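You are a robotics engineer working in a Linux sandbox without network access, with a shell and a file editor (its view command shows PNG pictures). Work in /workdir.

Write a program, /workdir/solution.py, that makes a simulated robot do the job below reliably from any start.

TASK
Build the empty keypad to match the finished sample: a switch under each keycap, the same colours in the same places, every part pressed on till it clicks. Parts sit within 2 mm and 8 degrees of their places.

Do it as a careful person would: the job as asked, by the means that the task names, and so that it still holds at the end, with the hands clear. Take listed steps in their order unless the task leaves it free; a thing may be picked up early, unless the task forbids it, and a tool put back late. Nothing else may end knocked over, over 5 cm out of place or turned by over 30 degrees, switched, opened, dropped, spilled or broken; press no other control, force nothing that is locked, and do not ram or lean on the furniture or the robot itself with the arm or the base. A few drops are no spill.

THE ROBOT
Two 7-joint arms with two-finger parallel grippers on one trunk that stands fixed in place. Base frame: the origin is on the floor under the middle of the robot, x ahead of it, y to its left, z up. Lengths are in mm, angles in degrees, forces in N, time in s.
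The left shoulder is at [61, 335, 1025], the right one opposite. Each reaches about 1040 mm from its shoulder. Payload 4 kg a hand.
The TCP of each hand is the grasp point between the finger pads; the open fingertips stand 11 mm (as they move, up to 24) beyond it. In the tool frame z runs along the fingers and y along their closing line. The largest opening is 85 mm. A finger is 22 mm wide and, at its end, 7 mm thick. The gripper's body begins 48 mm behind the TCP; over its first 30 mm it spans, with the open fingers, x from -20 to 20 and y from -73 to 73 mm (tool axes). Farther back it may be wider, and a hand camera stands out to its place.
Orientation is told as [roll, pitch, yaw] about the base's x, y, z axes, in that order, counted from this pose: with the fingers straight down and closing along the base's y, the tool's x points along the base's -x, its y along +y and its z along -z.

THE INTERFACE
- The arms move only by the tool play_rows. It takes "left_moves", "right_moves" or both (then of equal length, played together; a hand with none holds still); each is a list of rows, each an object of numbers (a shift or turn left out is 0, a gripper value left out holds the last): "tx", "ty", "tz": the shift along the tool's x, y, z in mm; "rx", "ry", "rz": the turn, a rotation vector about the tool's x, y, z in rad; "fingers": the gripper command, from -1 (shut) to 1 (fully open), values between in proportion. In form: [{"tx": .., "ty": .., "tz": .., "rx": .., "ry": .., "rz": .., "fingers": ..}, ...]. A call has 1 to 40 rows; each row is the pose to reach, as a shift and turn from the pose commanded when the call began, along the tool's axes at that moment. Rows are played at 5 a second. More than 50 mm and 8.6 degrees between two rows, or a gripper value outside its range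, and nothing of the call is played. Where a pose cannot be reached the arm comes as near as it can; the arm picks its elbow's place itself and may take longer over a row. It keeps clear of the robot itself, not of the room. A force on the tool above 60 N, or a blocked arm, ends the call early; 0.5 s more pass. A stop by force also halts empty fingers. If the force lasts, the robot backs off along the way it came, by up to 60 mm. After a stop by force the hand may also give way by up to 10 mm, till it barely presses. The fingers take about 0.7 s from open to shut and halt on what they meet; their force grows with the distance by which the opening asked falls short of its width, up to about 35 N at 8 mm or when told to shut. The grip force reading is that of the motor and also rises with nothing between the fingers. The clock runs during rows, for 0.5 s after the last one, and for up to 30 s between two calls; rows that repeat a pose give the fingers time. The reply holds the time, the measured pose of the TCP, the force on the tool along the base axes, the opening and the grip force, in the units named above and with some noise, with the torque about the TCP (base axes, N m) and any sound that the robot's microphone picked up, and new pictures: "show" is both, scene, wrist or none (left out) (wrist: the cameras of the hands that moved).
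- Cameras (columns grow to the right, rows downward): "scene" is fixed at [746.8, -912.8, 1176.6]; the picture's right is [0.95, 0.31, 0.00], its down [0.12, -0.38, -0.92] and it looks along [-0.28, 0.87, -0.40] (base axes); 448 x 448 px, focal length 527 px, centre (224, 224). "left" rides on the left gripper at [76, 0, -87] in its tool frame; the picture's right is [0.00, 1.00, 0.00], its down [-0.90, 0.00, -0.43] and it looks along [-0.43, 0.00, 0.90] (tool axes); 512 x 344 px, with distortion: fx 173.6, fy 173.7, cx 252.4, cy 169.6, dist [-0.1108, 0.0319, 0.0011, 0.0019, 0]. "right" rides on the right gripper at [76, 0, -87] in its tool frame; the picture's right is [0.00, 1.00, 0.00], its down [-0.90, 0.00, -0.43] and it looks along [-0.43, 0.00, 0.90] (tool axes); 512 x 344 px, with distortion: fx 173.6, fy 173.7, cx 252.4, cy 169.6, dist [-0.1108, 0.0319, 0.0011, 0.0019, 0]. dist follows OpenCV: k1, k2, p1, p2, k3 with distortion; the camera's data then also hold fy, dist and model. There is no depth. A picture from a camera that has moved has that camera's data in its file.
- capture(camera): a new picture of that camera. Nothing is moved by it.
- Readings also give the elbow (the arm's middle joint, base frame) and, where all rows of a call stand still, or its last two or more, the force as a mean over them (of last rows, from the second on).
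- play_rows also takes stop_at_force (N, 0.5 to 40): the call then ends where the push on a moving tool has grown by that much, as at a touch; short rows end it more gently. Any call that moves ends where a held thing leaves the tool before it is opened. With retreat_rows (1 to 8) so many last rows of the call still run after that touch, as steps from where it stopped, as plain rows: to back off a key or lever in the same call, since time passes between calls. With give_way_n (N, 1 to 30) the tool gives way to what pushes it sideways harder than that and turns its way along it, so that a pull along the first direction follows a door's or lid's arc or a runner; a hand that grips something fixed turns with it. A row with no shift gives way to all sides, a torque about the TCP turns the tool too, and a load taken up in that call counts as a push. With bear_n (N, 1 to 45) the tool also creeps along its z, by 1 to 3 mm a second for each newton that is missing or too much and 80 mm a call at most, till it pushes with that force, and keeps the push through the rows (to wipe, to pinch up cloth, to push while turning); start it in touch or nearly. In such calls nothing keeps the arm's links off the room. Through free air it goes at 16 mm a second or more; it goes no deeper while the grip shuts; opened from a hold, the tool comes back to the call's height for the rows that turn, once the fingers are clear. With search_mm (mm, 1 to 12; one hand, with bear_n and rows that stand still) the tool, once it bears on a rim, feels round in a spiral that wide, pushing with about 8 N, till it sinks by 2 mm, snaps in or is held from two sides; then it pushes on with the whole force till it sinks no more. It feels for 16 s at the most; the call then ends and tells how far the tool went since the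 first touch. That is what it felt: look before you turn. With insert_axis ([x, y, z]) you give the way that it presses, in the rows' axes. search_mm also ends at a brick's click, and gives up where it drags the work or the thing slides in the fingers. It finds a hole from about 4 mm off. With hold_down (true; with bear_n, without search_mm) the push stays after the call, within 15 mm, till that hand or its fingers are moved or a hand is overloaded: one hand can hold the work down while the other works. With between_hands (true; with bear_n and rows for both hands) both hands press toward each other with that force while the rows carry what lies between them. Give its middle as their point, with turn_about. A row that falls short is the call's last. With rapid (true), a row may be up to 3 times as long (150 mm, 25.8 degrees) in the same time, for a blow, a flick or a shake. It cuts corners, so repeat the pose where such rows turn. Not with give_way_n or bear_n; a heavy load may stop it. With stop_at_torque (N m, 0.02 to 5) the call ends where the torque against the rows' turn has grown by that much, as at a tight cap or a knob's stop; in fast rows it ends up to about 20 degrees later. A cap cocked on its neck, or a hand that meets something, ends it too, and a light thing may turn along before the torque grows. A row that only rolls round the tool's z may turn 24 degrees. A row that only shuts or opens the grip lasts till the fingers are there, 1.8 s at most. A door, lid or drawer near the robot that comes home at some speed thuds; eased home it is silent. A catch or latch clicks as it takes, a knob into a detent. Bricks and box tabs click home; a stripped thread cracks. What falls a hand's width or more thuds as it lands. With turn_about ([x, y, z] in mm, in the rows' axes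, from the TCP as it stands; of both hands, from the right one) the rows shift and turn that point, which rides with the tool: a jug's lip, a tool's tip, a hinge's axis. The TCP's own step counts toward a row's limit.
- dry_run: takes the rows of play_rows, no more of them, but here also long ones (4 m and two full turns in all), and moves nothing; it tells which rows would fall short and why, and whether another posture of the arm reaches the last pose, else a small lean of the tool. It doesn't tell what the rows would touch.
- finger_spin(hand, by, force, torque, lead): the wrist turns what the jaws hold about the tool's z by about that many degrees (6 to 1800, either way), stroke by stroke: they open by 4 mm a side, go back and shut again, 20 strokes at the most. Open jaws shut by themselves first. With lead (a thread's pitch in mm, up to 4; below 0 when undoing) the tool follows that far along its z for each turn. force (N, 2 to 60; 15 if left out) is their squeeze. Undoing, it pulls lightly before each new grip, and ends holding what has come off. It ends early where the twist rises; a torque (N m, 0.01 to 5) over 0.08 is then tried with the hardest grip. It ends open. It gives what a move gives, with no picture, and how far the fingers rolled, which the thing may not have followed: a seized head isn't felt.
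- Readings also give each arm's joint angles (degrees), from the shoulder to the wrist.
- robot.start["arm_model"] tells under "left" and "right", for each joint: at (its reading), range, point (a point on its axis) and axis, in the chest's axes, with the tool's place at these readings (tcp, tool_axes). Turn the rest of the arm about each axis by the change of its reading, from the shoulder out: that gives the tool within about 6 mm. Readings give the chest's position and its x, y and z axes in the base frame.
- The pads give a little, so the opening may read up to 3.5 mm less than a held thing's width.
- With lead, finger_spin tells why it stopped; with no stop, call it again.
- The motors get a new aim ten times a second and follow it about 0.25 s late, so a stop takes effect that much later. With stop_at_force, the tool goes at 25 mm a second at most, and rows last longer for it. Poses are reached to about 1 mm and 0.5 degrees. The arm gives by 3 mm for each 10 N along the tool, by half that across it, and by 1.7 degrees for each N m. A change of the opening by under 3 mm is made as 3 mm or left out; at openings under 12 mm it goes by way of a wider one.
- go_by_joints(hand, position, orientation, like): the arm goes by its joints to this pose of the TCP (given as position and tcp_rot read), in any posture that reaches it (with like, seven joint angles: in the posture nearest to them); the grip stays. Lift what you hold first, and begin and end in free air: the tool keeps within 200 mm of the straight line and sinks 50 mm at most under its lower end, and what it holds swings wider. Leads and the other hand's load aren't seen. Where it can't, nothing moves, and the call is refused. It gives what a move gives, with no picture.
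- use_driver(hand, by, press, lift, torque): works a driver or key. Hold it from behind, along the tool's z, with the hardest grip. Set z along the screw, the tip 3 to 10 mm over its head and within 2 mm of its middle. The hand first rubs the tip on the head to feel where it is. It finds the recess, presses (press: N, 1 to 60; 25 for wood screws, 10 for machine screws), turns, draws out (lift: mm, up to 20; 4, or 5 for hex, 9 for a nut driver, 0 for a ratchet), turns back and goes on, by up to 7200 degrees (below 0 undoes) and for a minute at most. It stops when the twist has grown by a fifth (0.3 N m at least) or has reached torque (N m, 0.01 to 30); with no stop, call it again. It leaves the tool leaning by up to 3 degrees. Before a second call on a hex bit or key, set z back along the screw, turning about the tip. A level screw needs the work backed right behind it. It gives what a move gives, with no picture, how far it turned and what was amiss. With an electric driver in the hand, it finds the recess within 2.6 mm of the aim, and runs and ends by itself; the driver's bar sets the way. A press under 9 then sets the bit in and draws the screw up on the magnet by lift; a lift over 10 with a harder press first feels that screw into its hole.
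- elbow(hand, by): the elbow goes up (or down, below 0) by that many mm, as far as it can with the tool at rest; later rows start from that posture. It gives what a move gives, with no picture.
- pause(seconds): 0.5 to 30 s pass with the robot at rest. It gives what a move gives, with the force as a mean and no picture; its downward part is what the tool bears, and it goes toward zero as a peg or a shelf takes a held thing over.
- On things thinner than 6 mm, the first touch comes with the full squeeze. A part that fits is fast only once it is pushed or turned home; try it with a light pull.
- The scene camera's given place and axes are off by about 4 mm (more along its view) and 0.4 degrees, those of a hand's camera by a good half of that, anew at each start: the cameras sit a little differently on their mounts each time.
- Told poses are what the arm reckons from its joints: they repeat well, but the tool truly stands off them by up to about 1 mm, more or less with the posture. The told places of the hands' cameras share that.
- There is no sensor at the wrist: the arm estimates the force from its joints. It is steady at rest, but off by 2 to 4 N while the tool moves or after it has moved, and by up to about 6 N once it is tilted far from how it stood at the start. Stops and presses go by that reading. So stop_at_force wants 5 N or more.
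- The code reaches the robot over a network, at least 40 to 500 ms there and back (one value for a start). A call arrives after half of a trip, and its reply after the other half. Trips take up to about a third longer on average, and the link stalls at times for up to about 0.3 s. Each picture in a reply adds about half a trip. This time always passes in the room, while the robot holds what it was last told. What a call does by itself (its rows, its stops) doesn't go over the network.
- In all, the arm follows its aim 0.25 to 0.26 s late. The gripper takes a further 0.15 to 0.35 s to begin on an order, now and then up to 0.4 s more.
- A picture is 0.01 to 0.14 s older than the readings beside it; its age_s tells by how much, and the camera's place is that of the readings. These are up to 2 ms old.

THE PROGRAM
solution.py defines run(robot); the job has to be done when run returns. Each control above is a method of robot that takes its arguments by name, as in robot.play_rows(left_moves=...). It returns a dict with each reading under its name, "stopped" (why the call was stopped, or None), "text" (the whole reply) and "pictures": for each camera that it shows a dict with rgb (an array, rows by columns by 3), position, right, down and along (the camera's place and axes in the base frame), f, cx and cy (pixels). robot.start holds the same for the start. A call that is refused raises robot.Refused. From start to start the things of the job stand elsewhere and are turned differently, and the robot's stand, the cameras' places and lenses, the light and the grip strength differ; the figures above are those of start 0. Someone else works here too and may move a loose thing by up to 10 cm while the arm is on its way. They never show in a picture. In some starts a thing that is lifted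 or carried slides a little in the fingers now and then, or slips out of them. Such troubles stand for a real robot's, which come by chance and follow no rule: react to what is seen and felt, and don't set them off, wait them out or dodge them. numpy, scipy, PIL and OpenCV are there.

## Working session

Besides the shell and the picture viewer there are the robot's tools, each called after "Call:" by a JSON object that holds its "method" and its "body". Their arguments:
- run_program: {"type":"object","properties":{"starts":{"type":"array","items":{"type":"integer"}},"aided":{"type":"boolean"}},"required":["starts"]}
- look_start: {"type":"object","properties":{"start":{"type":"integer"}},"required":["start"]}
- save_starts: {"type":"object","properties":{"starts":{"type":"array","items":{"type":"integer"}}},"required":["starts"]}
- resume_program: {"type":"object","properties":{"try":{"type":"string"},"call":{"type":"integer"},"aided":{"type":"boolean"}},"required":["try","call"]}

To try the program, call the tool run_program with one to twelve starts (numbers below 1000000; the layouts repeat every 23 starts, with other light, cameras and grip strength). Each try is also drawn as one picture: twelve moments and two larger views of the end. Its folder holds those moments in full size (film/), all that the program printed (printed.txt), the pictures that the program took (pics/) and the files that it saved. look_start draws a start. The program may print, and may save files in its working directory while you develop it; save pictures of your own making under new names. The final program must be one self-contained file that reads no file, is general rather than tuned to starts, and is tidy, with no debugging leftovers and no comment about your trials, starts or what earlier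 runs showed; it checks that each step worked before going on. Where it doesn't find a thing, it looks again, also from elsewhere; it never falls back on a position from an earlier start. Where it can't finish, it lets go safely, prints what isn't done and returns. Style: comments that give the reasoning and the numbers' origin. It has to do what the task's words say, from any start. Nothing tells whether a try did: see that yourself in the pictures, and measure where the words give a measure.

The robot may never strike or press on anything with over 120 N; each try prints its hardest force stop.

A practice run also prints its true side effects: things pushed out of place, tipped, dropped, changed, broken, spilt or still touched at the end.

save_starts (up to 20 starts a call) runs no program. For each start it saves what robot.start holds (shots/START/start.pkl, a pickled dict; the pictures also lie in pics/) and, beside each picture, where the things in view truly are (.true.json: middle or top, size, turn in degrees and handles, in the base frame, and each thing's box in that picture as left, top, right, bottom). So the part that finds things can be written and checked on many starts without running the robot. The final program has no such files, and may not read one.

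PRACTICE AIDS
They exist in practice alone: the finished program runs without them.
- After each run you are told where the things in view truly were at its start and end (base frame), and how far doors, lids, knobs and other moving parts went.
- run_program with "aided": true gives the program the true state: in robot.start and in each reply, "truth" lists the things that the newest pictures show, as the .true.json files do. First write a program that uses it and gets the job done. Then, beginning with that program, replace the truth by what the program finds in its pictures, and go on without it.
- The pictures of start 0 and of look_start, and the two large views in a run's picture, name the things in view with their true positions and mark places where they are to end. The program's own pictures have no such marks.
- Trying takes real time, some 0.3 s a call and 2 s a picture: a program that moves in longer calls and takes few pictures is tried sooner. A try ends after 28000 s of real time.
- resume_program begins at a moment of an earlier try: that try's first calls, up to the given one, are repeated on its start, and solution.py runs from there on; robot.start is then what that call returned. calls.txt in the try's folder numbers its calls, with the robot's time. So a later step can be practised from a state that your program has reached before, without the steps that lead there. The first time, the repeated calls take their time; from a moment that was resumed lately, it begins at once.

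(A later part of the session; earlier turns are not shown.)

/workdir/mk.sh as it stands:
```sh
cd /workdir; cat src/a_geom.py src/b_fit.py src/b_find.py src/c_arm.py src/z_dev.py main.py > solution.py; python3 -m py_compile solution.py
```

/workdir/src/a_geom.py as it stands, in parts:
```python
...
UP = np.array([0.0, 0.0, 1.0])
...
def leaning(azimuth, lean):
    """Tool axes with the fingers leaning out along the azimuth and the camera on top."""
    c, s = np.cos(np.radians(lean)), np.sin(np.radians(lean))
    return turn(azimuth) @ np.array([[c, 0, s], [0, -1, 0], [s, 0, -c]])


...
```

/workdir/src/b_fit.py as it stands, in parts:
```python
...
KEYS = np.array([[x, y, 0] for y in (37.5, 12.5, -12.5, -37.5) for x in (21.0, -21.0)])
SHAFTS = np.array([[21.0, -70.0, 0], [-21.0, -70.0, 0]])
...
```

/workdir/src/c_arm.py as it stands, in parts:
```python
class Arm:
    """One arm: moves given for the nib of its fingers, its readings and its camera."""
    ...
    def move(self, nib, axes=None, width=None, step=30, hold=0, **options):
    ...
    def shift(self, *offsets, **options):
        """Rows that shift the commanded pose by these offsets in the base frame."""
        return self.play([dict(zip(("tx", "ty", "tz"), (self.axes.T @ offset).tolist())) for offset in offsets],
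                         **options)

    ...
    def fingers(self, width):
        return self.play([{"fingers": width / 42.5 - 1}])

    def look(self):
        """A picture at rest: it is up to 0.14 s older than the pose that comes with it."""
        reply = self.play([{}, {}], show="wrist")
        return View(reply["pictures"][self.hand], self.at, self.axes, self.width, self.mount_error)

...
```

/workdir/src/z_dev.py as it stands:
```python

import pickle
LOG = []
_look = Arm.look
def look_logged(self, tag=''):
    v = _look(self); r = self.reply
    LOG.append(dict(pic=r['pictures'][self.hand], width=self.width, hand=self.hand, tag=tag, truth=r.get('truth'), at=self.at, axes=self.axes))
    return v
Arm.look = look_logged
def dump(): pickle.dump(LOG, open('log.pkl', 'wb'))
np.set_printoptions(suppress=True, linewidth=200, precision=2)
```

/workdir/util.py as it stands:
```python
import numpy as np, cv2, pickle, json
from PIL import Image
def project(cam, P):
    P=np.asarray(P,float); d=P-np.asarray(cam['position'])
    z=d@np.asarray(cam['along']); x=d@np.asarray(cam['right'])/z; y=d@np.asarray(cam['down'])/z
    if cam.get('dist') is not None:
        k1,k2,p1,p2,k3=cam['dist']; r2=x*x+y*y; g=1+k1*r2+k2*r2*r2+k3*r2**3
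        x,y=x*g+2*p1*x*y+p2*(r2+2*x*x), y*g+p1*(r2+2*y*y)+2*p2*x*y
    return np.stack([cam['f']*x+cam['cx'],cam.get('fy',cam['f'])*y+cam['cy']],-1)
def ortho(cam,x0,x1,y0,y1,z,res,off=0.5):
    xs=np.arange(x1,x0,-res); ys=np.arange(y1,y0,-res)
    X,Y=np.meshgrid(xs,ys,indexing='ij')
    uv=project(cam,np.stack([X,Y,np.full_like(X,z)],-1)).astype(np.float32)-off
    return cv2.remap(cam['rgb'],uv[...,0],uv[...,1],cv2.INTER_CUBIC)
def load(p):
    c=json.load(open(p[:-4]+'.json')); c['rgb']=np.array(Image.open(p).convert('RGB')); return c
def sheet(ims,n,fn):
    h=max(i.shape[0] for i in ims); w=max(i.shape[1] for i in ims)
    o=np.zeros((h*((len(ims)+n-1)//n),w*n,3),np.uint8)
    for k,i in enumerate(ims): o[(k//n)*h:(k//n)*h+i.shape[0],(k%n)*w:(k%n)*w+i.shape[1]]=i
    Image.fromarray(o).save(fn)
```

```bash
cd /workdir; cat src/b_fit.py src/b_find.py
```

```text
# ---------------------------------------------------------------------------- the parts

def ring(width, z, sides=4):
    """Corners of a square, or of a polygon that stands for a circle."""
    angles = (np.arange(sides) + 0.5) * 2 * np.pi / sides
    radius = width / np.sqrt(2) if sides == 4 else width / 2 * 1.01
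    return np.column_stack([radius * np.cos(angles), radius * np.sin(angles), np.full(sides, float(z))])


# Each kind is a pile of convex solids, each a list of rings (width, height over the foot).
# The sizes were measured in calibrated close-ups and with the fingers.
SOLIDS = {
    "switch": [[ring(13.6, 0), ring(13.6, 5)],          # black base that enters the socket
               [ring(15.2, 5), ring(14.8, 11)],         # white housing
               [ring(6.8, 11), ring(6.8, 11.2)],        # red slider
               [ring(2.6, 11.2), ring(2.6, 15.3)]],     # stem
    "cap": [[ring(18, 0), ring(17.6, 3), ring(15, 11)]],
    "knob": [[ring(20, 0, 16), ring(20, 17, 16)]],
}
SOCKET_WIDTH, SOCKET_DEPTH = 14.7, 5.0
PLATE_HEIGHT = 18.0
BLUR = 0.8                                              # px; a mean of the cameras' sharpness

# Places on a keypad, from the middle of its keys: two rows 42 mm apart, keys every 25 mm,
# and the knobs' shafts at the end towards -y.
KEYS = np.array([[x, y, 0] for y in (37.5, 12.5, -12.5, -37.5) for x in (21.0, -21.0)])
SHAFTS = np.array([[21.0, -70.0, 0], [-21.0, -70.0, 0]])
PLATE = np.array([[44.5, 58.5, 0], [-44.5, 58.5, 0], [-44.5, -91.5, 0], [44.5, -91.5, 0]])


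# ---------------------------------------------------------------------------- fitting shapes
# A shape is drawn face by face into a patch of the picture. The faces' colours are solved for,
# so light and shade don't matter, and the pose is the one that leaves the least unexplained.

def coverage(polygons, pixels):
    """Share of each (blurred) pixel inside each convex polygon, and the polygons' signed areas."""
    edges = np.roll(polygons, -1, 1) - polygons
    areas = (polygons[..., 0] * edges[..., 1] - polygons[..., 1] * edges[..., 0]).sum(1)
    normals = edges[..., ::-1] * [-1, 1] / (np.linalg.norm(edges, axis=2, keepdims=True) + 1e-9)
    normals *= np.sign(areas)[:, None, None]
    inside = (normals @ pixels.T - (normals * polygons).sum(2, keepdims=True)) / BLUR
    if polygons.shape[1] != 4:
        return ndtr(inside.min(1)), areas
    share = ndtr(inside)
    return np.maximum(share[:, 0] + share[:, 2] - 1, 0) * np.maximum(share[:, 1] + share[:, 3] - 1, 0), areas


def draw_solids(view, solids, pixels):
    """Per solid (rings in the base frame, nearest solid first): what is seen of it and of its faces."""
    unhidden = np.ones(len(pixels))
    drawn = []
    for rings in solids:
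        flat = view.project(rings)
        ends, areas = coverage(np.array([flat[0][::-1], flat[-1]]), pixels)
        faces = ends * (areas < 0)[:, None]             # a face turned to the camera runs clockwise
        if flat.shape[1] == 4:
            after = np.roll(flat, -1, 1)
            quads = np.stack([flat[:-1], after[:-1], after[1:], flat[1:]], 2).reshape(-1, 4, 2)
            walls, areas = coverage(quads, pixels)
            faces = np.vstack([faces, walls * (areas < 0)[:, None]])
        else:
            hull = cv2.convexHull(flat.reshape(-1, 2).astype(np.float32)).reshape(1, -1, 2)
            faces = np.vstack([faces, np.maximum(coverage(hull.astype(float), pixels)[0] - faces.sum(0), 0)])
        faces /= np.maximum(faces.sum(0), 1)
        drawn.append(faces * unhidden)
        unhidden = unhidden * (1 - faces.sum(0))
    return drawn


def place_solids(view, kind, foot, axes):
    solids = [np.array(rings) @ axes.T + foot for rings in SOLIDS[kind]]
    return solids[::-1] if (view.at - foot) @ axes[:, 2] > 5 else solids


def draw_part(view, kind, foot, axes, pixels):
    if kind != "socket":
        return draw_solids(view, place_solids(view, kind, foot, axes), pixels)
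    rims = np.array([ring(SOCKET_WIDTH, 0), ring(SOCKET_WIDTH, -SOCKET_DEPTH)]) @ axes.T + foot
    mouth, floor = coverage(view.project(rims), pixels)[0]
    floor = np.minimum(mouth, floor)
    return [np.array([floor, mouth - floor])]


class Patch:
    """The pixels round some points of the room that the gripper leaves clear."""

    def __init__(self, view, points, margin, masked=True):
        flat = view.project(points).reshape(-1, 2).clip(-100, 700)
        mask = np.zeros(np.add(view.rgb.shape[:2], 40), np.uint8)
        cv2.fillConvexPoly(mask, cv2.convexHull(np.round(flat + 20).astype(np.int32)), 1)
        mask = cv2.dilate(mask, cv2.getStructuringElement(cv2.MORPH_ELLIPSE, (2 * margin + 1,) * 2))
        rows, columns = np.nonzero(mask[20:-20, 20:-20] & (view.clear() if masked else True))
        self.seen = len(rows) / max(mask.sum(), 1)
        self.pixels = np.column_stack([columns, rows]).astype(float)
        self.colours = view.rgb[rows, columns].astype(float)
        if len(rows) > 30:
            u, v = ((self.pixels - self.pixels.mean(0)) / self.pixels.std(0).max()).T
            self.ground = np.array([np.ones_like(u), u, v, u * u, u * v, v * v])

    def unexplained(self, drawn):
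        """Residual after the best colours: one per solid, with a shade per face and a slope."""
        free = [self.ground[:3]] + [faces.sum(0, keepdims=True) for faces in drawn]
        body = max(free[1:], key=np.sum, default=self.ground[:1] * 0)
        tied = [self.ground[3:] * 0.05, body * self.ground[1:3] * 0.3] + drawn
        basis = np.vstack(free + tied)
        # Tying the faces to their solid's colour keeps a thin face from soaking up a shift.
        ties = np.full(len(basis), 2.0)
        ties[:2 + len(free)] = 0.02
        weights = np.linalg.solve(basis @ basis.T + np.diag(ties), basis @ self.colours)
        return np.r_[self.colours - basis.T @ weights, np.sqrt(ties)[:, None] * weights].ravel()

    def fit(self, draw, guess):
        """Best parameters for draw(parameters), and the share of the patch's contrast left over."""
        found = least_squares(lambda x: self.unexplained(draw(guess + x - 100)), np.full(len(guess), 100.0),
                              method="lm", diff_step=5e-4, xtol=2e-4, ftol=1e-3, max_nfev=60)
        return guess + found.x - 100, 2 * found.cost / (np.sum(self.unexplained([]) ** 2) + 1e-6)


class Sighting:
    """An upright part (or a socket) fitted in one picture, starting from a guess."""

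    def __init__(self, view, kind, foot, yaws=(0, 30, 60), margin=4):
        self.view, self.kind, self.misfit = view, kind, 1.0
        self.foot, self.yaw = np.array(foot, float), yaws[0]
        for attempt in range(3):
            if kind == "socket":
                outline = ring(SOCKET_WIDTH, 0) @ turn(self.yaw).T
            elif len(yaws) > 1 or kind == "knob":
                outline = np.vstack([ring(22, 0, 16), ring(21, 14, 16)])
            else:
                outline = np.vstack(sum(SOLIDS[kind], [])) @ turn(self.yaw).T
            patch = Patch(view, outline + self.foot, margin)
            if patch.seen < 0.75 or len(patch.pixels) <= 30:
                self.misfit = 1.0
                return

            def draw(x):
                return draw_part(view, kind, np.array([x[0], x[1], foot[2]]), turn(x[2]), patch.pixels)

            best, self.misfit = min((patch.fit(draw, np.r_[self.foot[:2], yaw]) for yaw in yaws),
                                    key=lambda found: found[1])
            moved = np.linalg.norm(best[:2] - self.foot[:2])
            self.foot[:2], self.yaw = best[:2], best[2]
            yaws = (self.yaw,)
            if moved < 1.5:                     # else the patch was off centre: cut it anew
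                break
        if np.linalg.norm(self.foot - foot) > 12:
            self.misfit = 1.0
        self.patch, self.drawn = patch, draw(best)

    def colour(self, solid=-1):
        """Median colour of one of the solids (counted from the top; by default the lowest)."""
        share = self.drawn[solid].sum(0)
        return np.median(self.patch.colours[share >= 0.85 * share.max()], 0)


def finger_solids(view, sideways):
    """The two pads, for drawing in front of a held part."""
    tip, h = fingertip(view.width), view.width / 2
    return [view.from_tool([[[x, y + sideways, z] for y, z in ((y1, tip), (y0, tip), (y0, tip - 38), (y1, tip - 38))]
                            for x in (-11, 11)]) for y0, y1 in ((h, h + 7), (-h - 7, -h))]


def fit_held(view, kind, foot, axes):
    """Where a held part's foot is, searching level from the expected place; and the misfit."""
    across = view.tool_axes[:, 1]
    ahead = np.cross(UP, across)
    patch = Patch(view, np.vstack(sum(SOLIDS[kind], [])) @ axes.T + foot + ahead * [[[-3]], [[3]]], 3, masked=False)

    def draw(x):
        solids = place_solids(view, kind, foot + x[0] * ahead + x[1] * across, axes)
        return draw_solids(view, finger_solids(view, x[1]) + solids, patch.pixels)

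    found, misfit = min((patch.fit(draw, np.array([start, 0.0])) for start in (-2.5, 0, 2.5)), key=lambda f: f[1])
    return foot + found[0] * ahead + found[1] * across, misfit


# ---------------------------------------------------------------------------- finding things

CELL = 1.5                                      # mm per pixel of the maps of the bench
MAP_X, MAP_Y = np.arange(420, 900, CELL), np.arange(-600, 600, CELL)
MAP_GRID = np.stack(np.meshgrid(MAP_X, MAP_Y, indexing="ij"), -1)


def bench_map(views, z):
    """Top view at height z, as log colour over that of the wood; NaN where nothing was seen.

    The median over the views drops glare and the hand's shadow, which move with the camera."""
    points = np.dstack([MAP_GRID, np.full(MAP_GRID.shape[:2], z)])
    layers = []
    for view in views:
        flat = view.project(points).astype(np.float32)
        offset = view.at - points
        seen = cv2.remap(cv2.erode(view.clear().astype(np.uint8), np.ones((7, 7), np.uint8)),
                         flat, None, cv2.INTER_NEAREST) > 0
        seen &= np.hypot(offset[..., 0], offset[..., 1]) < 1.2 * offset[..., 2]     # 50 degrees' slant
        layer = np.log(cv2.remap(view.rgb, flat, None, cv2.INTER_LINEAR, borderMode=cv2.BORDER_REPLICATE) + 12)
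        wood = seen & (layer[..., 0] - layer[..., 2] > 0.2) & (layer[..., 0] - layer[..., 2] < 0.9)
        if wood.sum() > 500:
            layers.append(np.where(seen[..., None], layer - np.median(layer[wood], 0), np.nan))
    layers = np.sort(np.array(layers, np.float32), 0)   # NaN sorts last
    count = np.isfinite(layers).sum(0, keepdims=True)
    middle = [np.take_along_axis(layers, np.maximum(k, 0), 0)[0] for k in ((count - 1) // 2, count // 2)]
    return (middle[0] + middle[1]) / 2


def blueness(colours):
    """0 for wood, about 0.5 for white or grey things, more for the blue-grey plates."""
    return colours[..., 2] - colours[..., 0]


def find_keypads(views, table):
    """Rough poses (x, y, yaw) of the empty keypad and of the sample, with their scores."""
    plate_map, cap_map = bench_map(views, table + PLATE_HEIGHT + 2), bench_map(views, table + SAMPLE_TOP)
    plate = np.clip((blueness(plate_map) - 0.25) / 0.35, 0, 1)
    green = np.clip((plate_map[..., 1] - plate_map[..., 0] - 0.35) / 0.25, 0, 1)
    grey_free = cap_map + [0.2, 0, -0.45]
    vivid = np.clip((grey_free.max(2) - grey_free.min(2) - 0.6) / 0.4, 0, 1)
    plate, green, vivid = (np.nan_to_num(m).astype(np.float32) for m in (plate, green, vivid))
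    reach = np.arange(-76, 77) * CELL
    grid = np.stack(np.meshgrid(reach, reach, indexing="ij"), -1)
    best = [(-1, None), (-1, None)]
    for yaw in range(-180, 180, 3):
        local = grid @ turn(yaw)[:2, :2]
        outside = np.maximum(local - PLATE[0, :2], PLATE[2, :2] - local).max(2)
        to_key = np.abs(local[:, :, None] - KEYS[:, :2]).max(3).min(2)
        keys, between = to_key < 6, (to_key > 11) & (outside < -2)
        border = (outside > 4) & (outside < 12)
        outline = cv2.filter2D(plate, -1, (between / between.sum() - border / border.sum()).astype(np.float32))
        pattern = (keys / keys.sum() - between / between.sum()).astype(np.float32)
        for k, feature in enumerate((green, vivid)):
            # The keys tell which keypad it is; the plate's outline tells where its knobs' end is.
            score = cv2.filter2D(feature, -1, pattern) + 0.5 * outline
            at = np.unravel_index(score.argmax(), score.shape)
            if score[at] > best[k][0]:
                best[k] = (float(score[at]), np.array([*MAP_GRID[at], yaw], float))
    return best


SAMPLE_TOP = 43.0
```

```bash
cd /workdir; cat main.py; cat dev.py; cat runs/009_start0/exp.txt
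```

```text
out = open('exp.txt', 'w')
def P(*x): print(*x, file=out, flush=True)
def tr(a, name):
    T = a.reply['truth']; T = T['things'] if isinstance(T, dict) else T
    T = [t for t in T if name in t['name']]
    if T:
        t = min(T, key=lambda t: np.linalg.norm(np.array(t['centre'][:2])-a.nib[:2])); P('   truth', t['centre'], t['yaw'], t['tilt'], t['foot_top_z'])
def run(robot):
    a = Arm(robot, 'right'); b = Arm(robot, 'left'); a.mount_error = np.array([0.67,2.37,3.27,-0.31,-0.13,0.41])
    b.move([450, 380, 1000])
    a.go_by_joints(np.array([480, -400.0, 950]), leaning(0, 15))
    R = leaning(90, 45)
    a.move([650, -100, 850], R, width=45)
    pad = np.array([700.3, -44, 768])
    for n in ([679, -81.5, 800], [679, -125, 800], [700, -125, 800]):
        a.move(n, R); v = a.look('pad')
        G = [Sighting(v, 'socket', pad+k, (0,), 3) for k in KEYS]
        P('pad', [(g.foot-pad-k)[:2] for g, k in zip(G, KEYS) if g.misfit < 0.4])
        if n[1] == -125 and n[0] == 679: pad = pad + np.mean([(g.foot-pad-k) for g, k in zip(G, KEYS)][4:], 0)
    P('pad', pad)
    for kind, name, at, az, gh, site, top in [('switch', 'switch', (567,-84), 75, 6.5, KEYS[7], 0), ('cap', 'purple', (581,-234), 27, 2.5, KEYS[7], 10.5), ('knob', 'zz', (543,-43), 75, 7, SHAFTS[1], 15)]:
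        Q = leaning(az, 45); foot = np.array([*at, 750.])
        a.move([*a.nib[:2], 815]); a.move([*at, 815], Q, width=45); a.move(foot+30*UP, Q); v = a.look('hover')
        g = Sighting(v, kind, foot, (az,)); P(kind, g.foot, g.yaw, g.misfit)
        Q = leaning(g.yaw if kind != 'knob' else az, 45)
        a.move(g.foot+(gh+12)*UP, Q, width=30); a.move(g.foot+gh*UP, Q, step=5); a.fingers(0); h = a.nib[2]-750; P('grip', a.nib-g.foot, a.width)
        a.move([*a.nib[:2], 805]); a.move([630, -60, 805], R); v = a.look('held')
        f, m = fit_held(v, kind, a.nib-h*UP, turn(90)); off = f-a.nib; P('held', off, m)
        S = pad+site
        for d in [(0,0),(0.5,0),(1,0),(1.5,0),(2.2,0),(-0.5,0),(-1,0),(-1.5,0),(0,.5),(0,1),(0,1.5),(0,-.5),(0,-1),(0,-1.5),(0,0)]:
            T = S+(top+3)*UP-off+[*d, 0]
            if a.nib[0] < 640: a.move([*T[:2], 805], R)
            a.move(T, R); a.settle(T); e0 = a.nib-T
            a.shift(*[-k*2.0*UP for k in range(1, 15)], stop_at_force=5)
            P(' d', d, 'miss', e0[:2], 'foot', a.nib+off-S, 'F', a.force, a.heard, a.width)
            if d != (0,0) or 'last' not in locals() or last != kind: a.shift(*[k*3*UP for k in range(1, 7)])
            last = kind
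        for i in range(16):
            a.shift(-2.5*UP, -2.5*UP); P('  press', a.nib+off-S, a.force, a.heard)
            if 'snap' in a.heard or a.force[2] > 46: break
        a.shift(-2.5*UP, -2.5*UP); P('  more', a.nib+off-S, a.force, a.heard)
        for j in range(i+2): a.shift(2.5*UP, 2.5*UP); P('  back', a.nib+off-S, a.force, a.heard)
        a.fingers(a.width+7); a.move(a.nib+25*UP, R, width=40); v = a.look('after'); tr(a, name)
        g = Sighting(v, kind, S+{'switch': -5, 'cap': 8.2, 'knob': 3}[kind]*UP, (0,)); P('after', g.foot-S, g.yaw, g.misfit)
    dump()
import pickle, time, glob, sys, os, json
for f in ('a_geom','b_fit','b_find'): exec(open(f'/workdir/src/{f}.py').read())
from util import sheet
np.set_printoptions(suppress=True, linewidth=200, precision=2)
def loadv(d):
    L=pickle.load(open(d+'/log.pkl','rb')); out=[]
    for c in L:
        v=View(c['pic'],c['at'],c['axes'],c['width'],np.array(c.get('err',np.zeros(6)))); v.hand=c['hand']; v.tag=c['tag']; v.truth=c['truth']; v.rec=c; out.append(v)
    return out
def truth(V):
    T={}
    for v in V:
        t=v.truth or []
        for x in (t['things'] if isinstance(t,dict) else t): T[(x['name'],tuple(x['centre']))]=x
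    return list(T.values())
pad [array([-0.14,  0.69]), array([-0.31,  0.7 ]), array([-0.26,  0.59]), array([-0.45,  0.4 ]), array([-0.43,  0.26]), array([-0.77,  0.15])]
pad [array([0.26, 1.06]), array([0.05, 0.71]), array([0.18, 0.92]), array([-0.13,  0.68]), array([0.12, 0.73]), array([-0.1 ,  0.67]), array([-0.02,  0.47]), array([-0.25,  0.48])]
pad [array([0.1 , 0.26]), array([ 0.16, -0.11]), array([0.06, 0.22]), array([ 0.06, -0.18]), array([-0.06,  0.02]), array([-0.04, -0.19]), array([-0.1 , -0.23]), array([-0.11, -0.33])]
pad [700.23 -43.41 768.  ]
switch [566.5  -84.21 750.  ] 74.34183254294669 0.09980551490893916
grip [0.1  0.28 6.45] 15.4
held [ 0.52 -0.27 -6.45] 0.18776602427917535
 d (0, 0) miss [ 0.58 -0.58] foot [ 0.1  -0.48 -1.63] F [-0.8  1.6 -0.6]  15.4
 d (0.5, 0) miss [-0.52  0.12] foot [ 0.08  0.12 -2.13] F [-2.7 -1.  -0.7]  15.4
 d (1, 0) miss [0.02 0.22] foot [ 0.9   0.12 -0.93] F [-0.3 -0.5  1.2]  15.4
 d (1.5, 0) miss [0.03 0.19] foot [ 2.08  0.24 -0.26] F [-0.7  0.1  1. ]  15.4
 d (2.2, 0) miss [-0.1  -0.16] foot [ 2.3  -0.06 -0.26] F [-0.1  1.1  0.3]  15.4
 d (-0.5, 0) miss [-0.17  0.15] foot [ 0.13 -0.05 -4.28] F [-1.2  0.1  0.7]  15.4
 d (-1, 0) miss [-0.01 -0.01] foot [-0.61  0.09 -4.08] F [0.3 0.  0.6]  15.4
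 d (-1.5, 0) miss [0.9  0.24] foot [-0.5   0.14 -1.66] F [ 1.  -0.2 -1. ]  15.4
 d (0, 0.5) miss [-0.05  0.17] foot [ 0.15  0.22 -1.63] F [0.3 1.1 0.2]  15.4
 d (0, 1) miss [-0.05  0.17] foot [ 0.05  1.02 -0.93] F [-0.6  0.8 -0.3]  15.4
 d (0, 1.5) miss [0.53 0.17] foot [ 0.93  1.22 -0.33] F [-0.7  1.1  0.8]  15.4
 d (0, -0.5) miss [-0.28 -0.4 ] foot [ 0.02 -0.3  -4.28] F [-1.1  0.6  0.8]  15.4
 d (0, -1) miss [ 0.29 -0.86] foot [ 0.49 -1.16 -0.96] F [-1.   1.   0.1]  15.4
 d (0, -1.5) miss [0.1  0.42] foot [-0.02 -0.78 -1.53] F [0.6 1.5 1.3]  15.4
 d (0, 0) miss [ 0.6  -0.38] foot [ 0.1  -0.58 -1.63] F [-0.5  0.   0.1]  15.4
  press [ 0.31 -0.33 -1.42] [-1.8 -0.6  4.1] 
  press [ 0.35 -0.29 -1.5 ] [-2.7 -1.1  6.6] 
  press [ 0.37 -0.29 -1.5 ] [-4.1 -1.8 11. ] 
  press [ 0.3  -0.35 -1.58] [-5.4 -2.7 14. ] 
  press [-0.01 -0.65 -5.98] [-3.8 -3.6 12. ] heard: snap
  more [ 0.03 -0.61 -6.07] [-4.2 -3.8 14.2] 
  back [ 0.03 -0.65 -5.98] [-3.3 -3.5 11.5] 
  back [-0.11 -0.55 -5.98] [-2.3 -2.7  8.6] 
  back [-0.09 -0.49 -6.  ] [-0.5 -2.   3.9] 
  back [-0.08 -0.53 -5.92] [ 0.6 -0.9  1.7] 
  back [-0.65 -0.18 -5.63] [ 1.3 -1.  -4. ] 
  back [-0.17 -0.2  -3.18] [ 1.3 -1.5 -6. ] 
   truth [678.0, -81.0, 771.0] 90.0 0 [763.0, 779.0]
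after [-1.09 -0.51 -5.  ] 0.5296455175294028 0.11603362243563745
cap [ 580.95 -233.65  750.  ] 27.52470922091547 0.19171310682162374
grip [ 0.39 -0.47  3.02] 17.6
held [ 0.18 -0.04 -3.02] 0.15071415131979315
 d (0, 0) miss [-0.04  0.95] foot [-0.08  0.55  8.3 ] F [-0.6  0.6 -0.8]  17.6
 d (0.5, 0) miss [-0.22 -0.05] foot [ 0.44 -0.15  8.8 ] F [-2.6  0.5 -0.2]  17.6
 d (1, 0) miss [-0.03 -0.04] foot [ 0.97 -0.24  9.37] F [-1.6 -0.7  0. ]  17.6
 d (1.5, 0) miss [0.02 0.01] foot [ 1.32  0.11 10.08] F [-0.3  0.   1.1]  17.6
 d (2.2, 0) miss [-0.07 -0.03] foot [ 1.93 -0.58  9.95] F [-0.1 -0.6 -0.1]  17.6
 d (-0.5, 0) miss [0.06 0.01] foot [-0.38 -0.29  8.08] F [ 0.3 -1.  -0.5]  17.6
 d (-1, 0) miss [ 0.09 -0.06] foot [-1.01 -0.36  6.23] F [ 0.4 -0.4 -1.3]  17.6
 d (-1.5, 0) miss [-0.35 -0.49] foot [-1.45 -0.19  6.09] F [-0.9 -1.1  0.3]  17.6
 d (0, 0.5) miss [-0.05  0.02] foot [-0.25  0.52  8.45] F [-0.4 -0.5 -0.3]  17.6
 d (0, 1) miss [-0.09  0.03] foot [-0.09  0.63  8.23] F [-0.9 -1.7  0.5]  17.6
 d (0, 1.5) miss [-0.02  0.02] foot [0.29 1.32 8.55] F [-1.2  1.   0.1]  17.6
 d (0, -0.5) miss [-0.02  0.12] foot [-0.15 -0.78  8.05] F [-1.2  2.4 -0.1]  17.6
 d (0, -1) miss [0.05 0.03] foot [-0.19 -0.57  8.03] F [-1.8 -1.2 -0.8]  17.6
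 d (0, -1.5) miss [-0.18  0.02] foot [ 0.   -0.98  8.05] F [-1.3  1.  -1.5]  17.6
 d (0, 0) miss [ 0.08 -0.18] foot [ 0.08 -0.28  8.35] F [ 0.3  0.1 -0.7]  17.6
  press [ 0.18 -0.14  8.47] [-0.7 -0.4  1.8] 
  press [ 0.16 -0.09  8.38] [-2.4 -1.   5.9] 
  press [-0.01 -0.01  8.22] [-4.1 -2.3 10.5] 
  press [-0.21  0.13  7.93] [-5.  -2.9 13.4] 
  press [-0.31  0.13  5.23] [-4.  -3.1 12.8] 
  press [-0.29  0.08  5.25] [-5.2 -3.9 16.7] 
  press [-0.2   0.12  5.16] [-6.1 -4.2 19.5] 
  press [-0.18  0.26  5.08] [-7.5 -5.3 23.7] 
  press [-0.18  0.4   4.79] [-8.5 -5.7 26.3] 
  press [-0.17  0.55  3.71] [-7.9 -5.9 27.6] 
  press [ 0.05  1.69 -1.87] [-7.2 -5.3 23.5] 
  press [ 0.01  1.69 -1.87] [-9.6 -6.4 27.9] 
  press [ 0.07  1.73 -1.86] [-8.6 -5.8 30. ] 
  press [ 0.15  1.87 -1.94] [-11.6  -7.4  34.6] 
  press [ 0.22  1.96 -2.11] [-10.9  -7.1  37.1] 
  press [ 0.1   2.14 -3.08] [-11.   -5.3  38. ] 
  more [ 0.13  2.09 -3.06] [-12.4  -6.3  42.1] 
  back [ 0.23  2.04 -3.08] [-11.6  -5.7  39.4] 
  back [ 0.19  2.1  -3.09] [-10.   -4.8  35.5] 
  back [ 0.19  2.06 -3.11] [-9.  -5.3 32.5] 
  back [ 0.1   2.12 -3.02] [-7.5 -4.3 28.1] 
  back [ 0.1   2.07 -3.04] [-6.6 -3.9 25.4] 
  back [ 0.12  2.03 -3.06] [-5.1 -3.  21.2] 
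  back [ 0.14  1.99 -2.97] [-4.3 -2.3 18.1] 
  back [ 0.15  1.9  -3.01] [-2.8 -1.6 14. ] 
  back [ 0.18  1.86 -2.92] [-1.8 -0.9 10.9] 
  back [ 0.24  1.82 -2.84] [-2.9 -1.4  8.9] 
  back [ 0.08  1.53 -2.77] [0.3 0.1 4.1] 
  back [ 0.03  1.49 -2.68] [-0.5 -0.2  1.6] 
  back [-0.04  0.51 -2.12] [-0.9  0.4 -2.1] 
  back [0.2  0.51 0.68] [ 0.6  0.  -0.9] 
  back [-0.1   0.61  3.08] [-0.1  0.1 -0.2] 
  back [-0.2   0.61  5.48] [-1.3 -0.1  0.6] 
  back [0.   0.41 8.58] [-0.6 -0.8 -1.5] 
   truth [679.0, -81.0, 780.0] 89.0 0 [775.0, 786.0]
after [-0.28 -0.29  8.2 ] -0.6691960869765836 0.3460811464179283
knob [542.58 -43.1  750.  ] 77.07347090211903 0.2810059128971344
grip [ 0.64 -0.3   7.76] 20.8
held [-0.04  0.09 -7.76] 0.333914432101845
 d (0, 0) miss [0.03 0.56] foot [ 0.43  0.46 14.82] F [-1.   0.5 -1.1]  20.8
 d (0.5, 0) miss [-0.38 -0.36] foot [ 0.42 -0.36 14.85] F [-0.8 -0.1  0.5]  20.8
 d (1, 0) miss [-0.48  0.14] foot [ 1.02 -0.26 14.85] F [-1.5 -0.2  0.6]  20.8
 d (1.5, 0) miss [-0.18 -0.04] foot [ 1.32 -0.44 14.92] F [-1.6  0.9 -1.1]  20.8
 d (2.2, 0) miss [-0.08 -0.02] foot [ 2.36  0.08 15.06] F [ 0.7 -1.3  1.6]  20.8
 d (-0.5, 0) miss [-0.35  0.44] foot [-0.31  0.24 14.95] F [0.4 0.  0.2]  20.8
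 d (-1, 0) miss [ 0.14 -0.12] foot [-0.94 -0.56 13.75] F [-2.7  0.  -0.3]  20.8
 d (-1.5, 0) miss [-0.09 -0.02] foot [-1.29 -0.06 13.95] F [-0.7  0.1  0.7]  20.8
 d (0, 0.5) miss [-0.11  0.04] foot [-0.21  0.34 14.95] F [ 0.5  0.4 -1.4]  20.8
 d (0, 1) miss [ 0.03 -0.17] foot [ 0.43  0.83 14.68] F [ 0.1 -0.4 -2.2]  20.8
 d (0, 1.5) miss [-0.06  0.16] foot [-0.16  1.86 14.92] F [ 0.  -1.5  0.9]  20.8
 d (0, -0.5) miss [-0.16  0.08] foot [-0.26 -0.52 14.26] F [-1.   1.5 -1.3]  20.8
 d (0, -1) miss [-0.15 -0.06] foot [-0.49 -0.96 13.85] F [-0.8  0.6 -0.1]  20.8
 d (0, -1.5) miss [-0.06 -0.12] foot [-0.36 -0.72 14.36] F [-0.2  0.9  0.6]  20.8
 d (0, 0) miss [-0.57 -0.2 ] foot [-0.47 -0.2  13.83] F [-0.9 -0.1 -0.7]  20.8
  press [-0.32 -0.06 14.15] [-1.7 -0.6  3.7] 
  press [-0.32 -0.02 14.06] [-2.7 -0.9  6.7] 
  press [-0.34 -0.07 14.08] [-4.  -1.8 11. ] 
  press [-0.87 -0.42  3.46] [1.4 1.8 0.3] 
  press [-0.66 -0.4   3.43] [0.1 1.6 2.3] 
  press [-0.64 -0.46  3.45] [-1.3  0.7  6.6] 
  press [-0.64 -0.42  3.46] [-2.6  0.1  9.6] 
  press [-0.21 -0.77  2.78] [-3.6 -2.1 13.1] 
  press [-0.31 -0.77  2.58] [-4.7 -2.5 15.6] 
  press [-0.27 -0.73  2.29] [-6.3 -3.3 19.9] 
  press [ 0.05 -0.13 -0.61] [-3.7 -2.6 18.6] 
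  press [ 0.15  0.47 -3.51] [-4.5 -1.5 18. ] 
  press [ 0.28  0.31 -4.19] [-4.9 -1.8 20.9] 
  press [ 0.08  0.35 -5.08] [-5.6 -2.4 22.7] 
  press [ 0.38  0.9  -6.36] [-5.9 -2.8 26.1] 
  press [ 0.34  0.74 -7.14] [-7.2 -3.1 26.9] 
  more [ 0.1   0.94 -7.84] [-7.7 -2.9 29.8] 
  back [ 0.1   0.94 -7.84] [-6.6 -2.3 26.4] 
  back [ 0.11  0.94 -7.84] [-4.9 -1.6 22.2] 
  back [ 0.07  0.9  -7.86] [-3.4 -0.5 18.2] 
  back [ 0.09  0.95 -7.88] [-2.4 -1.2 14.9] 
  back [ 0.09  0.91 -7.89] [-1.8  0.  12.3] 
  back [ 0.09  0.87 -7.81] [0.2 1.3 7.2] 
  back [ 0.1   0.88 -7.84] [1.1 1.8 4.4] 
  back [-0.26  0.34 -7.85] [2.1 1.6 0.9] 
  back [-0.49  0.06 -7.28] [ 1.8  1.  -0.9] 
  back [-0.35  0.16 -4.28] [ 0.1  0.5 -0.3] 
  back [-0.45  0.16 -1.28] [ 0.  -0.1 -2.1] 
  back [-0.79  0.06  0.92] [ 0.1 -1.2 -0.7] 
  back [-0.99  0.26  3.52] [ 0.8  0.3 -2. ] 
  back [-0.79  0.46  5.92] [-0.3 -0.4 -2.2] 
  back [-0.99  0.46  8.42] [-1.8 -1.2 -1.3] 
  back [-0.75  0.16 11.42] [-0.3 -0.1 -2.2] 
  back [-0.79  0.16 13.62] [ 0.3 -0.7 -4.1] 
after [-0.1  -1.27  3.  ] 3.0718697120765768 0.42037236286856117
```

```bash
cd /workdir; ls runs runs/009_start0; tail -5 runs/009_start0/calls.txt | cut -c1-400; grep -n -i "heard\|snap" runs/009_start0/calls.txt | cut -c1-300; cat runs/009_start0/printed.txt | tail
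```

```text
runs:
002_start1
003_start0
004_start0
005_start0
006_start0
007_start0
007_start2
007_start3
008_start0
009_start0

runs/009_start0:
calls.txt
exp.txt
film
film.png
log.pkl
pics
printed.txt
solution.py
408 625.3 s play_rows
409 626.5 s play_rows
410 628.0 s play_rows
411 629.6 s play_rows
412 630.8 s play_rows
```

View /workdir/start0/pics/000_scene.png

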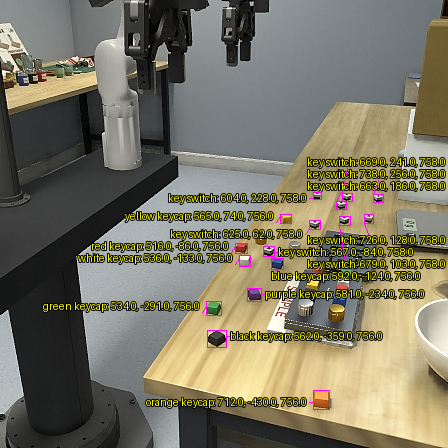

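```bash
cd /workdir; cat > main.py <<'EOF'
out = open('exp.txt', 'w')
def P(*x): print(*x, file=out, flush=True)
def run(robot):
    import pickle
    P(robot.start.keys())
    a = Arm(robot, 'right'); a.mount_error = np.array([0.67,2.37,3.27,-0.31,-0.13,0.41])
    R = leaning(90, 45)
    pad = np.array([700.0, -43.7, 768])
    a.fingers(0)
    P(a.width)
    for name, S, top in (('cap', pad+KEYS[7], 18.5), ('knob', pad+SHAFTS[1], 20.5)):
        a.move([*a.nib[:2], 805], R); a.move([*S[:2], 805], R); a.move(S+(top+3)*UP, R)
        a.shift(*[-k*2.0*UP for k in range(1, 6)], stop_at_force=5); P(name, 'touch', a.nib-S, a.force, a.heard)
        for i in range(22):
            a.shift(-2.0*UP, -2.0*UP); P('  press', a.nib-S, a.force, a.heard, a.width)
            if a.force[2] > 52 or a.stopped: break
        P(a.reply['text'])
        a.shift(*[k*4*UP for k in range(1, 16)]); P('  up', a.nib-S, a.force, a.heard)
        a.move(S+(top+3)*UP, R)
        a.shift(*[-k*2.0*UP for k in range(1, 6)], stop_at_force=5); P(name, 'touch', a.nib-S, a.force, a.heard)
        a.move([*a.nib[:2], 805], R)
    a.fingers(85)
    v = a.look('after')
    dump()
EOF
sh mk.sh
```

```text
(no output)
```

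Call:
{"method": "resume_program", "body": {"try": "009_start0", "call": 412, "aided": true}}

```text
start 0: the program ran to its end; ended at 712 s after 58 calls; force stops 0; side effects: none; picture: runs/010_start0/film.png
truly, at the start (base frame, mm): key switch middle [663.0, 186.0, 758.0], turned 126.0 degrees; key switch middle [625.0, 62.0, 758.0], turned -24.0 degrees; key switch middle [604.0, 228.0, 758.0], turned -166.0 degrees; key switch middle [567.0, -84.0, 758.0], turned 75.0 degrees; key switch middle [738.0, 256.0, 758.0], turned 34.0 degrees; key switch middle [726.0, 128.0, 758.0], turned -101.0 degrees; key switch middle [679.0, 103.0, 758.0], turned 58.0 degrees; key switch middle [669.0, 241.0, 758.0], turned -128.0 degrees; green keycap middle [534.0, -291.0, 756.0], turned 92.0 degrees; white keycap middle [536.0, -133.0, 756.0], turned -171.0 degrees; red keycap middle [516.0, -86.0, 756.0], turned -87.0 degrees; blue keycap middle [592.0, -124.0, 756.0], turned -180.0 degrees; orange keycap middle [712.0, -430.0, 756.0], turned -83.0 degrees; purple keycap middle [581.0, -234.0, 756.0], turned 27.0 degrees; yellow keycap middle [565.0, 74.0, 756.0], turned -60.0 degrees; black keycap middle [562.0, -359.0, 756.0], turned -24.0 degrees
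truly, at the end (base frame, mm): key switch middle [663.0, 186.0, 758.0], turned 126.0 degrees; key switch middle [625.0, 62.0, 758.0], turned -24.0 degrees; key switch middle [604.0, 228.0, 758.0], turned -166.0 degrees; key switch middle [680.0, -81.0, 771.0], turned 90.0 degrees; key switch middle [738.0, 256.0, 758.0], turned 34.0 degrees; key switch middle [726.0, 128.0, 758.0], turned -101.0 degrees; key switch middle [679.0, 103.0, 758.0], turned 58.0 degrees; key switch middle [669.0, 241.0, 758.0], turned -128.0 degrees; green keycap middle [534.0, -291.0, 756.0], turned 92.0 degrees; white keycap middle [536.0, -133.0, 756.0], turned -171.0 degrees; red keycap middle [516.0, -86.0, 756.0], turned -87.0 degrees; blue keycap middle [592.0, -124.0, 756.0], turned -180.0 degrees; orange keycap middle [712.0, -430.0, 756.0], turned -83.0 degrees; purple keycap middle [680.0, -81.0, 780.0], turned 94.0 degrees; yellow keycap middle [565.0, 74.0, 756.0], turned -60.0 degrees; black keycap middle [562.0, -359.0, 756.0], turned -24.0 degrees
```

```bash
cd /workdir; cat runs/010_start0/exp.txt; ls runs/010_start0/pics
```

```text
dict_keys(['stopped', 'text', 'time_s', 'left_position', 'left_tcp_rot', 'left_contact_force', 'left_mean force', 'left_torque', 'left_width', 'left_gripper_force', 'left_joint angles', 'left_elbow', 'right_position', 'right_tcp_rot', 'right_contact_force', 'right_mean force', 'right_torque', 'right_width', 'right_gripper_force', 'right_joint angles', 'right_elbow', "right joints allow a turn about the tool's z of", 'chest position', 'chest axes', 'truth', 'pictures', 'arm_model'])
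0.0
cap touch [ 0.55  0.45 17.67] [0.  0.8 0.4] 
  press [ 0.51  0.4  17.59] [0.6 1.6 2.6]  0.0
  press [ 0.67  0.54 17.5 ] [-1.3 -0.3  5.8]  0.0
  press [ 0.64  0.58 17.42] [-1.   0.1  8.2]  0.0
  press [ 0.75  0.71 17.37] [-1.8 -0.6 10.6]  0.0
  press [ 0.83  0.71 17.27] [-2.8 -1.3 13.1]  0.0
  press [ 1.06  0.55 17.18] [-3.1 -1.5 14.5]  0.0
  press [ 1.16  0.59 17.1 ] [-4.1 -1.9 17.5]  0.0
  press [ 1.35  0.69 17.1 ] [-4.8 -2.3 20.6]  0.0
  press [ 1.48  0.74 17.01] [-5.6 -2.9 23. ]  0.0
  press [ 1.56  0.78 17.03] [-6.5 -3.4 25.8]  0.0
  press [ 1.48  0.92 16.85] [-7.4 -3.9 28.7]  0.0
  press [ 1.55  0.96 16.86] [-7.2 -3.8 30.9]  0.0
  press [ 1.53  1.01 16.78] [-8.  -3.9 34. ]  0.0
  press [ 1.67  1.05 16.8 ] [-8.7 -4.5 36.6]  0.0
  press [ 1.76  1.09 16.71] [-9.8 -5.1 39.3]  0.0
  press [ 1.86  1.19 16.71] [-10.6  -5.9  41.9]  0.0
  press [ 1.88  1.23 16.63] [-11.8  -6.3  45. ]  0.0
  press [ 1.98  1.28 16.65] [-12.8  -6.9  47.8]  0.0
  press [ 2.06  1.32 16.56] [-13.7  -7.4  50.6]  0.0
  press [ 2.66  1.56 16.78] [-14.4  -7.9  53. ]  0.0
time_s: 663.2
left_position: [437.6, 380.1, 1024.4]
left_tcp_rot: [0.0, -0.2, 0.0]
left_contact_force: [-0.8, -0.2, 0.1]
left_torque: [-0.03, -0.02, 0.13]
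left_width: 85.1
left_gripper_force: 0.1
left_joint angles: [-41.7, 16.3, -43.8, 96.6, 11.8, 71.7, 175.3]
left_elbow: [141.0, 411.1, 1430.0]
right_position: [681.5, -89.2, 808.9]
right_tcp_rot: [0.8, 46.7, -89.0]
right_contact_force: [-14.4, -7.9, 53.0]
right_torque: [0.5, 0.25, 0.27]
right_width: 0.0
right_gripper_force: 24.7
right_joint angles: [-16.8, 71.4, -44.2, 64.0, -6.9, 51.0, 94.6]
right_elbow: [438.2, -452.1, 1163.0]
right joints allow a turn about the tool's z of: [300.0, -110.0]
chest position: [-1.3, -0.0, 1024.8]
chest axes: [[1.0, 0.0, 0.0016], [0.0, 1.0, 0.0], [-0.0016, 0.0, 1.0]]
  up [ 0.62  1.94 38.11] [-1.9  0.2 -1.4] 
cap touch [ 0.02  0.54 17.81] [-0.7  0.1 -0.2] 
knob touch [ 0.75 -0.16 18.6 ] [-0.7 -0.9  2.5] 
  press [ 0.85 -0.12 18.52] [-1.  -0.6  4.8]  0.0
  press [ 0.81 -0.08 18.34] [-0.5 -0.7  7.2]  0.0
  press [ 0.97 -0.03 18.25] [-2.9 -1.4 10.4]  0.0
  press [ 0.94 -0.09 18.17] [-2.6 -1.  12.9]  0.0
  press [ 0.82  0.05 18.08] [-3.7 -1.6 15.6]  0.0
  press [ 0.86  0.05 18.08] [-4.2 -1.6 17.2]  0.0
  press [ 0.85  0.09 18.1 ] [-5.1 -2.5 19.7]  0.0
  press [ 0.89  0.04 18.02] [-6.2 -2.8 22.7]  0.0
  press [ 0.97  0.04 18.02] [-7.1 -3.3 25.6]  0.0
  press [ 1.    0.08 17.93] [-8.  -3.9 28.4]  0.0
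  press [ 0.98  0.02 17.95] [-8.8 -4.4 31.3]  0.0
  press [ 1.02  0.06 17.86] [-9.9 -4.7 34.1]  0.0
  press [ 1.01  0.11 17.88] [-10.9  -5.4  36.9]  0.0
  press [ 1.13  0.11 17.88] [-11.6  -5.9  39.7]  0.0
  press [ 1.13  0.15 17.8 ] [-12.8  -6.5  42.6]  0.0
  press [ 1.15  0.09 17.81] [-13.8  -6.8  45.4]  0.0
  press [ 1.25  0.13 17.73] [-14.9  -7.3  48.1]  0.0
  press [ 1.24  0.18 17.75] [-15.5  -7.7  51.1]  0.0
  press [ 1.38  0.22 17.76] [-16.5  -8.3  54.1]  0.0
time_s: 700.5
left_position: [437.6, 380.2, 1024.4]
left_tcp_rot: [0.0, -0.2, 0.0]
left_contact_force: [-0.3, -0.9, 0.5]
left_torque: [0.04, 0.05, 0.16]
left_width: 85.1
left_gripper_force: 0.0
left_joint angles: [-41.7, 16.3, -43.8, 96.6, 11.8, 71.7, 175.3]
left_elbow: [141.0, 411.1, 1430.0]
right_position: [680.1, -123.0, 809.9]
right_tcp_rot: [1.0, 46.6, -89.2]
right_contact_force: [-16.5, -8.3, 54.1]
right_torque: [0.18, 0.24, 0.16]
right_width: 0.0
right_gripper_force: 24.5
right_joint angles: [-20.2, 71.1, -44.6, 64.7, -6.2, 52.6, 96.2]
right_elbow: [430.1, -474.0, 1164.9]
right joints allow a turn about the tool's z of: [300.0, -110.0]
chest position: [-1.5, 0.1, 1024.9]
chest axes: [[1.0, 0.0, 0.0016], [0.0, 1.0, 0.0], [-0.0016, 0.0, 1.0]]
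  up [ 1.15  0.54 40.9 ] [ 0.1  0.3 -2.1] 
knob touch [-0.07  0.6  18.79] [-0.6 -0.1  1.5] 
462_right.json
462_right.png
522_right.json
522_right.png
```

```bash
cd /workdir; python3 -c "
from PIL import Image
im=Image.open('runs/010_start0/pics/522_right.png'); im.resize((1536,1032),Image.LANCZOS).save('v/a.png')
import json
t=json.load(open('shots/0/pics/000_scene.true.json')) if __import__('os').path.exists('shots/0/pics/000_scene.true.json') else None
print(type(t))
t=t['things'] if isinstance(t,dict) else t
print(t[0]); print(t[8])
"; ls shots/0 shots/0/pics
```

```text
<class 'dict'>
{'name': 'key switch', 'centre': [663.0, 186.0, 758.0], 'size': [15.0, 15.0, 16.0], 'yaw': 126.0, 'tilt': 0, 'foot_top_z': [750.0, 765.0], 'box': [336, 201, 346, 209]}
{'name': 'green keycap', 'centre': [534.0, -291.0, 756.0], 'size': [18.0, 18.0, 12.0], 'yaw': 92.0, 'tilt': 0, 'foot_top_z': [750.0, 761.0], 'box': [206, 301, 221, 315]}
shots/0:
pics
start.pkl

shots/0/pics:
000_left.json
000_left.png
000_left.true.json
000_right.json
000_right.png
000_right.true.json
000_scene.json
000_scene.png
000_scene.true.json
```

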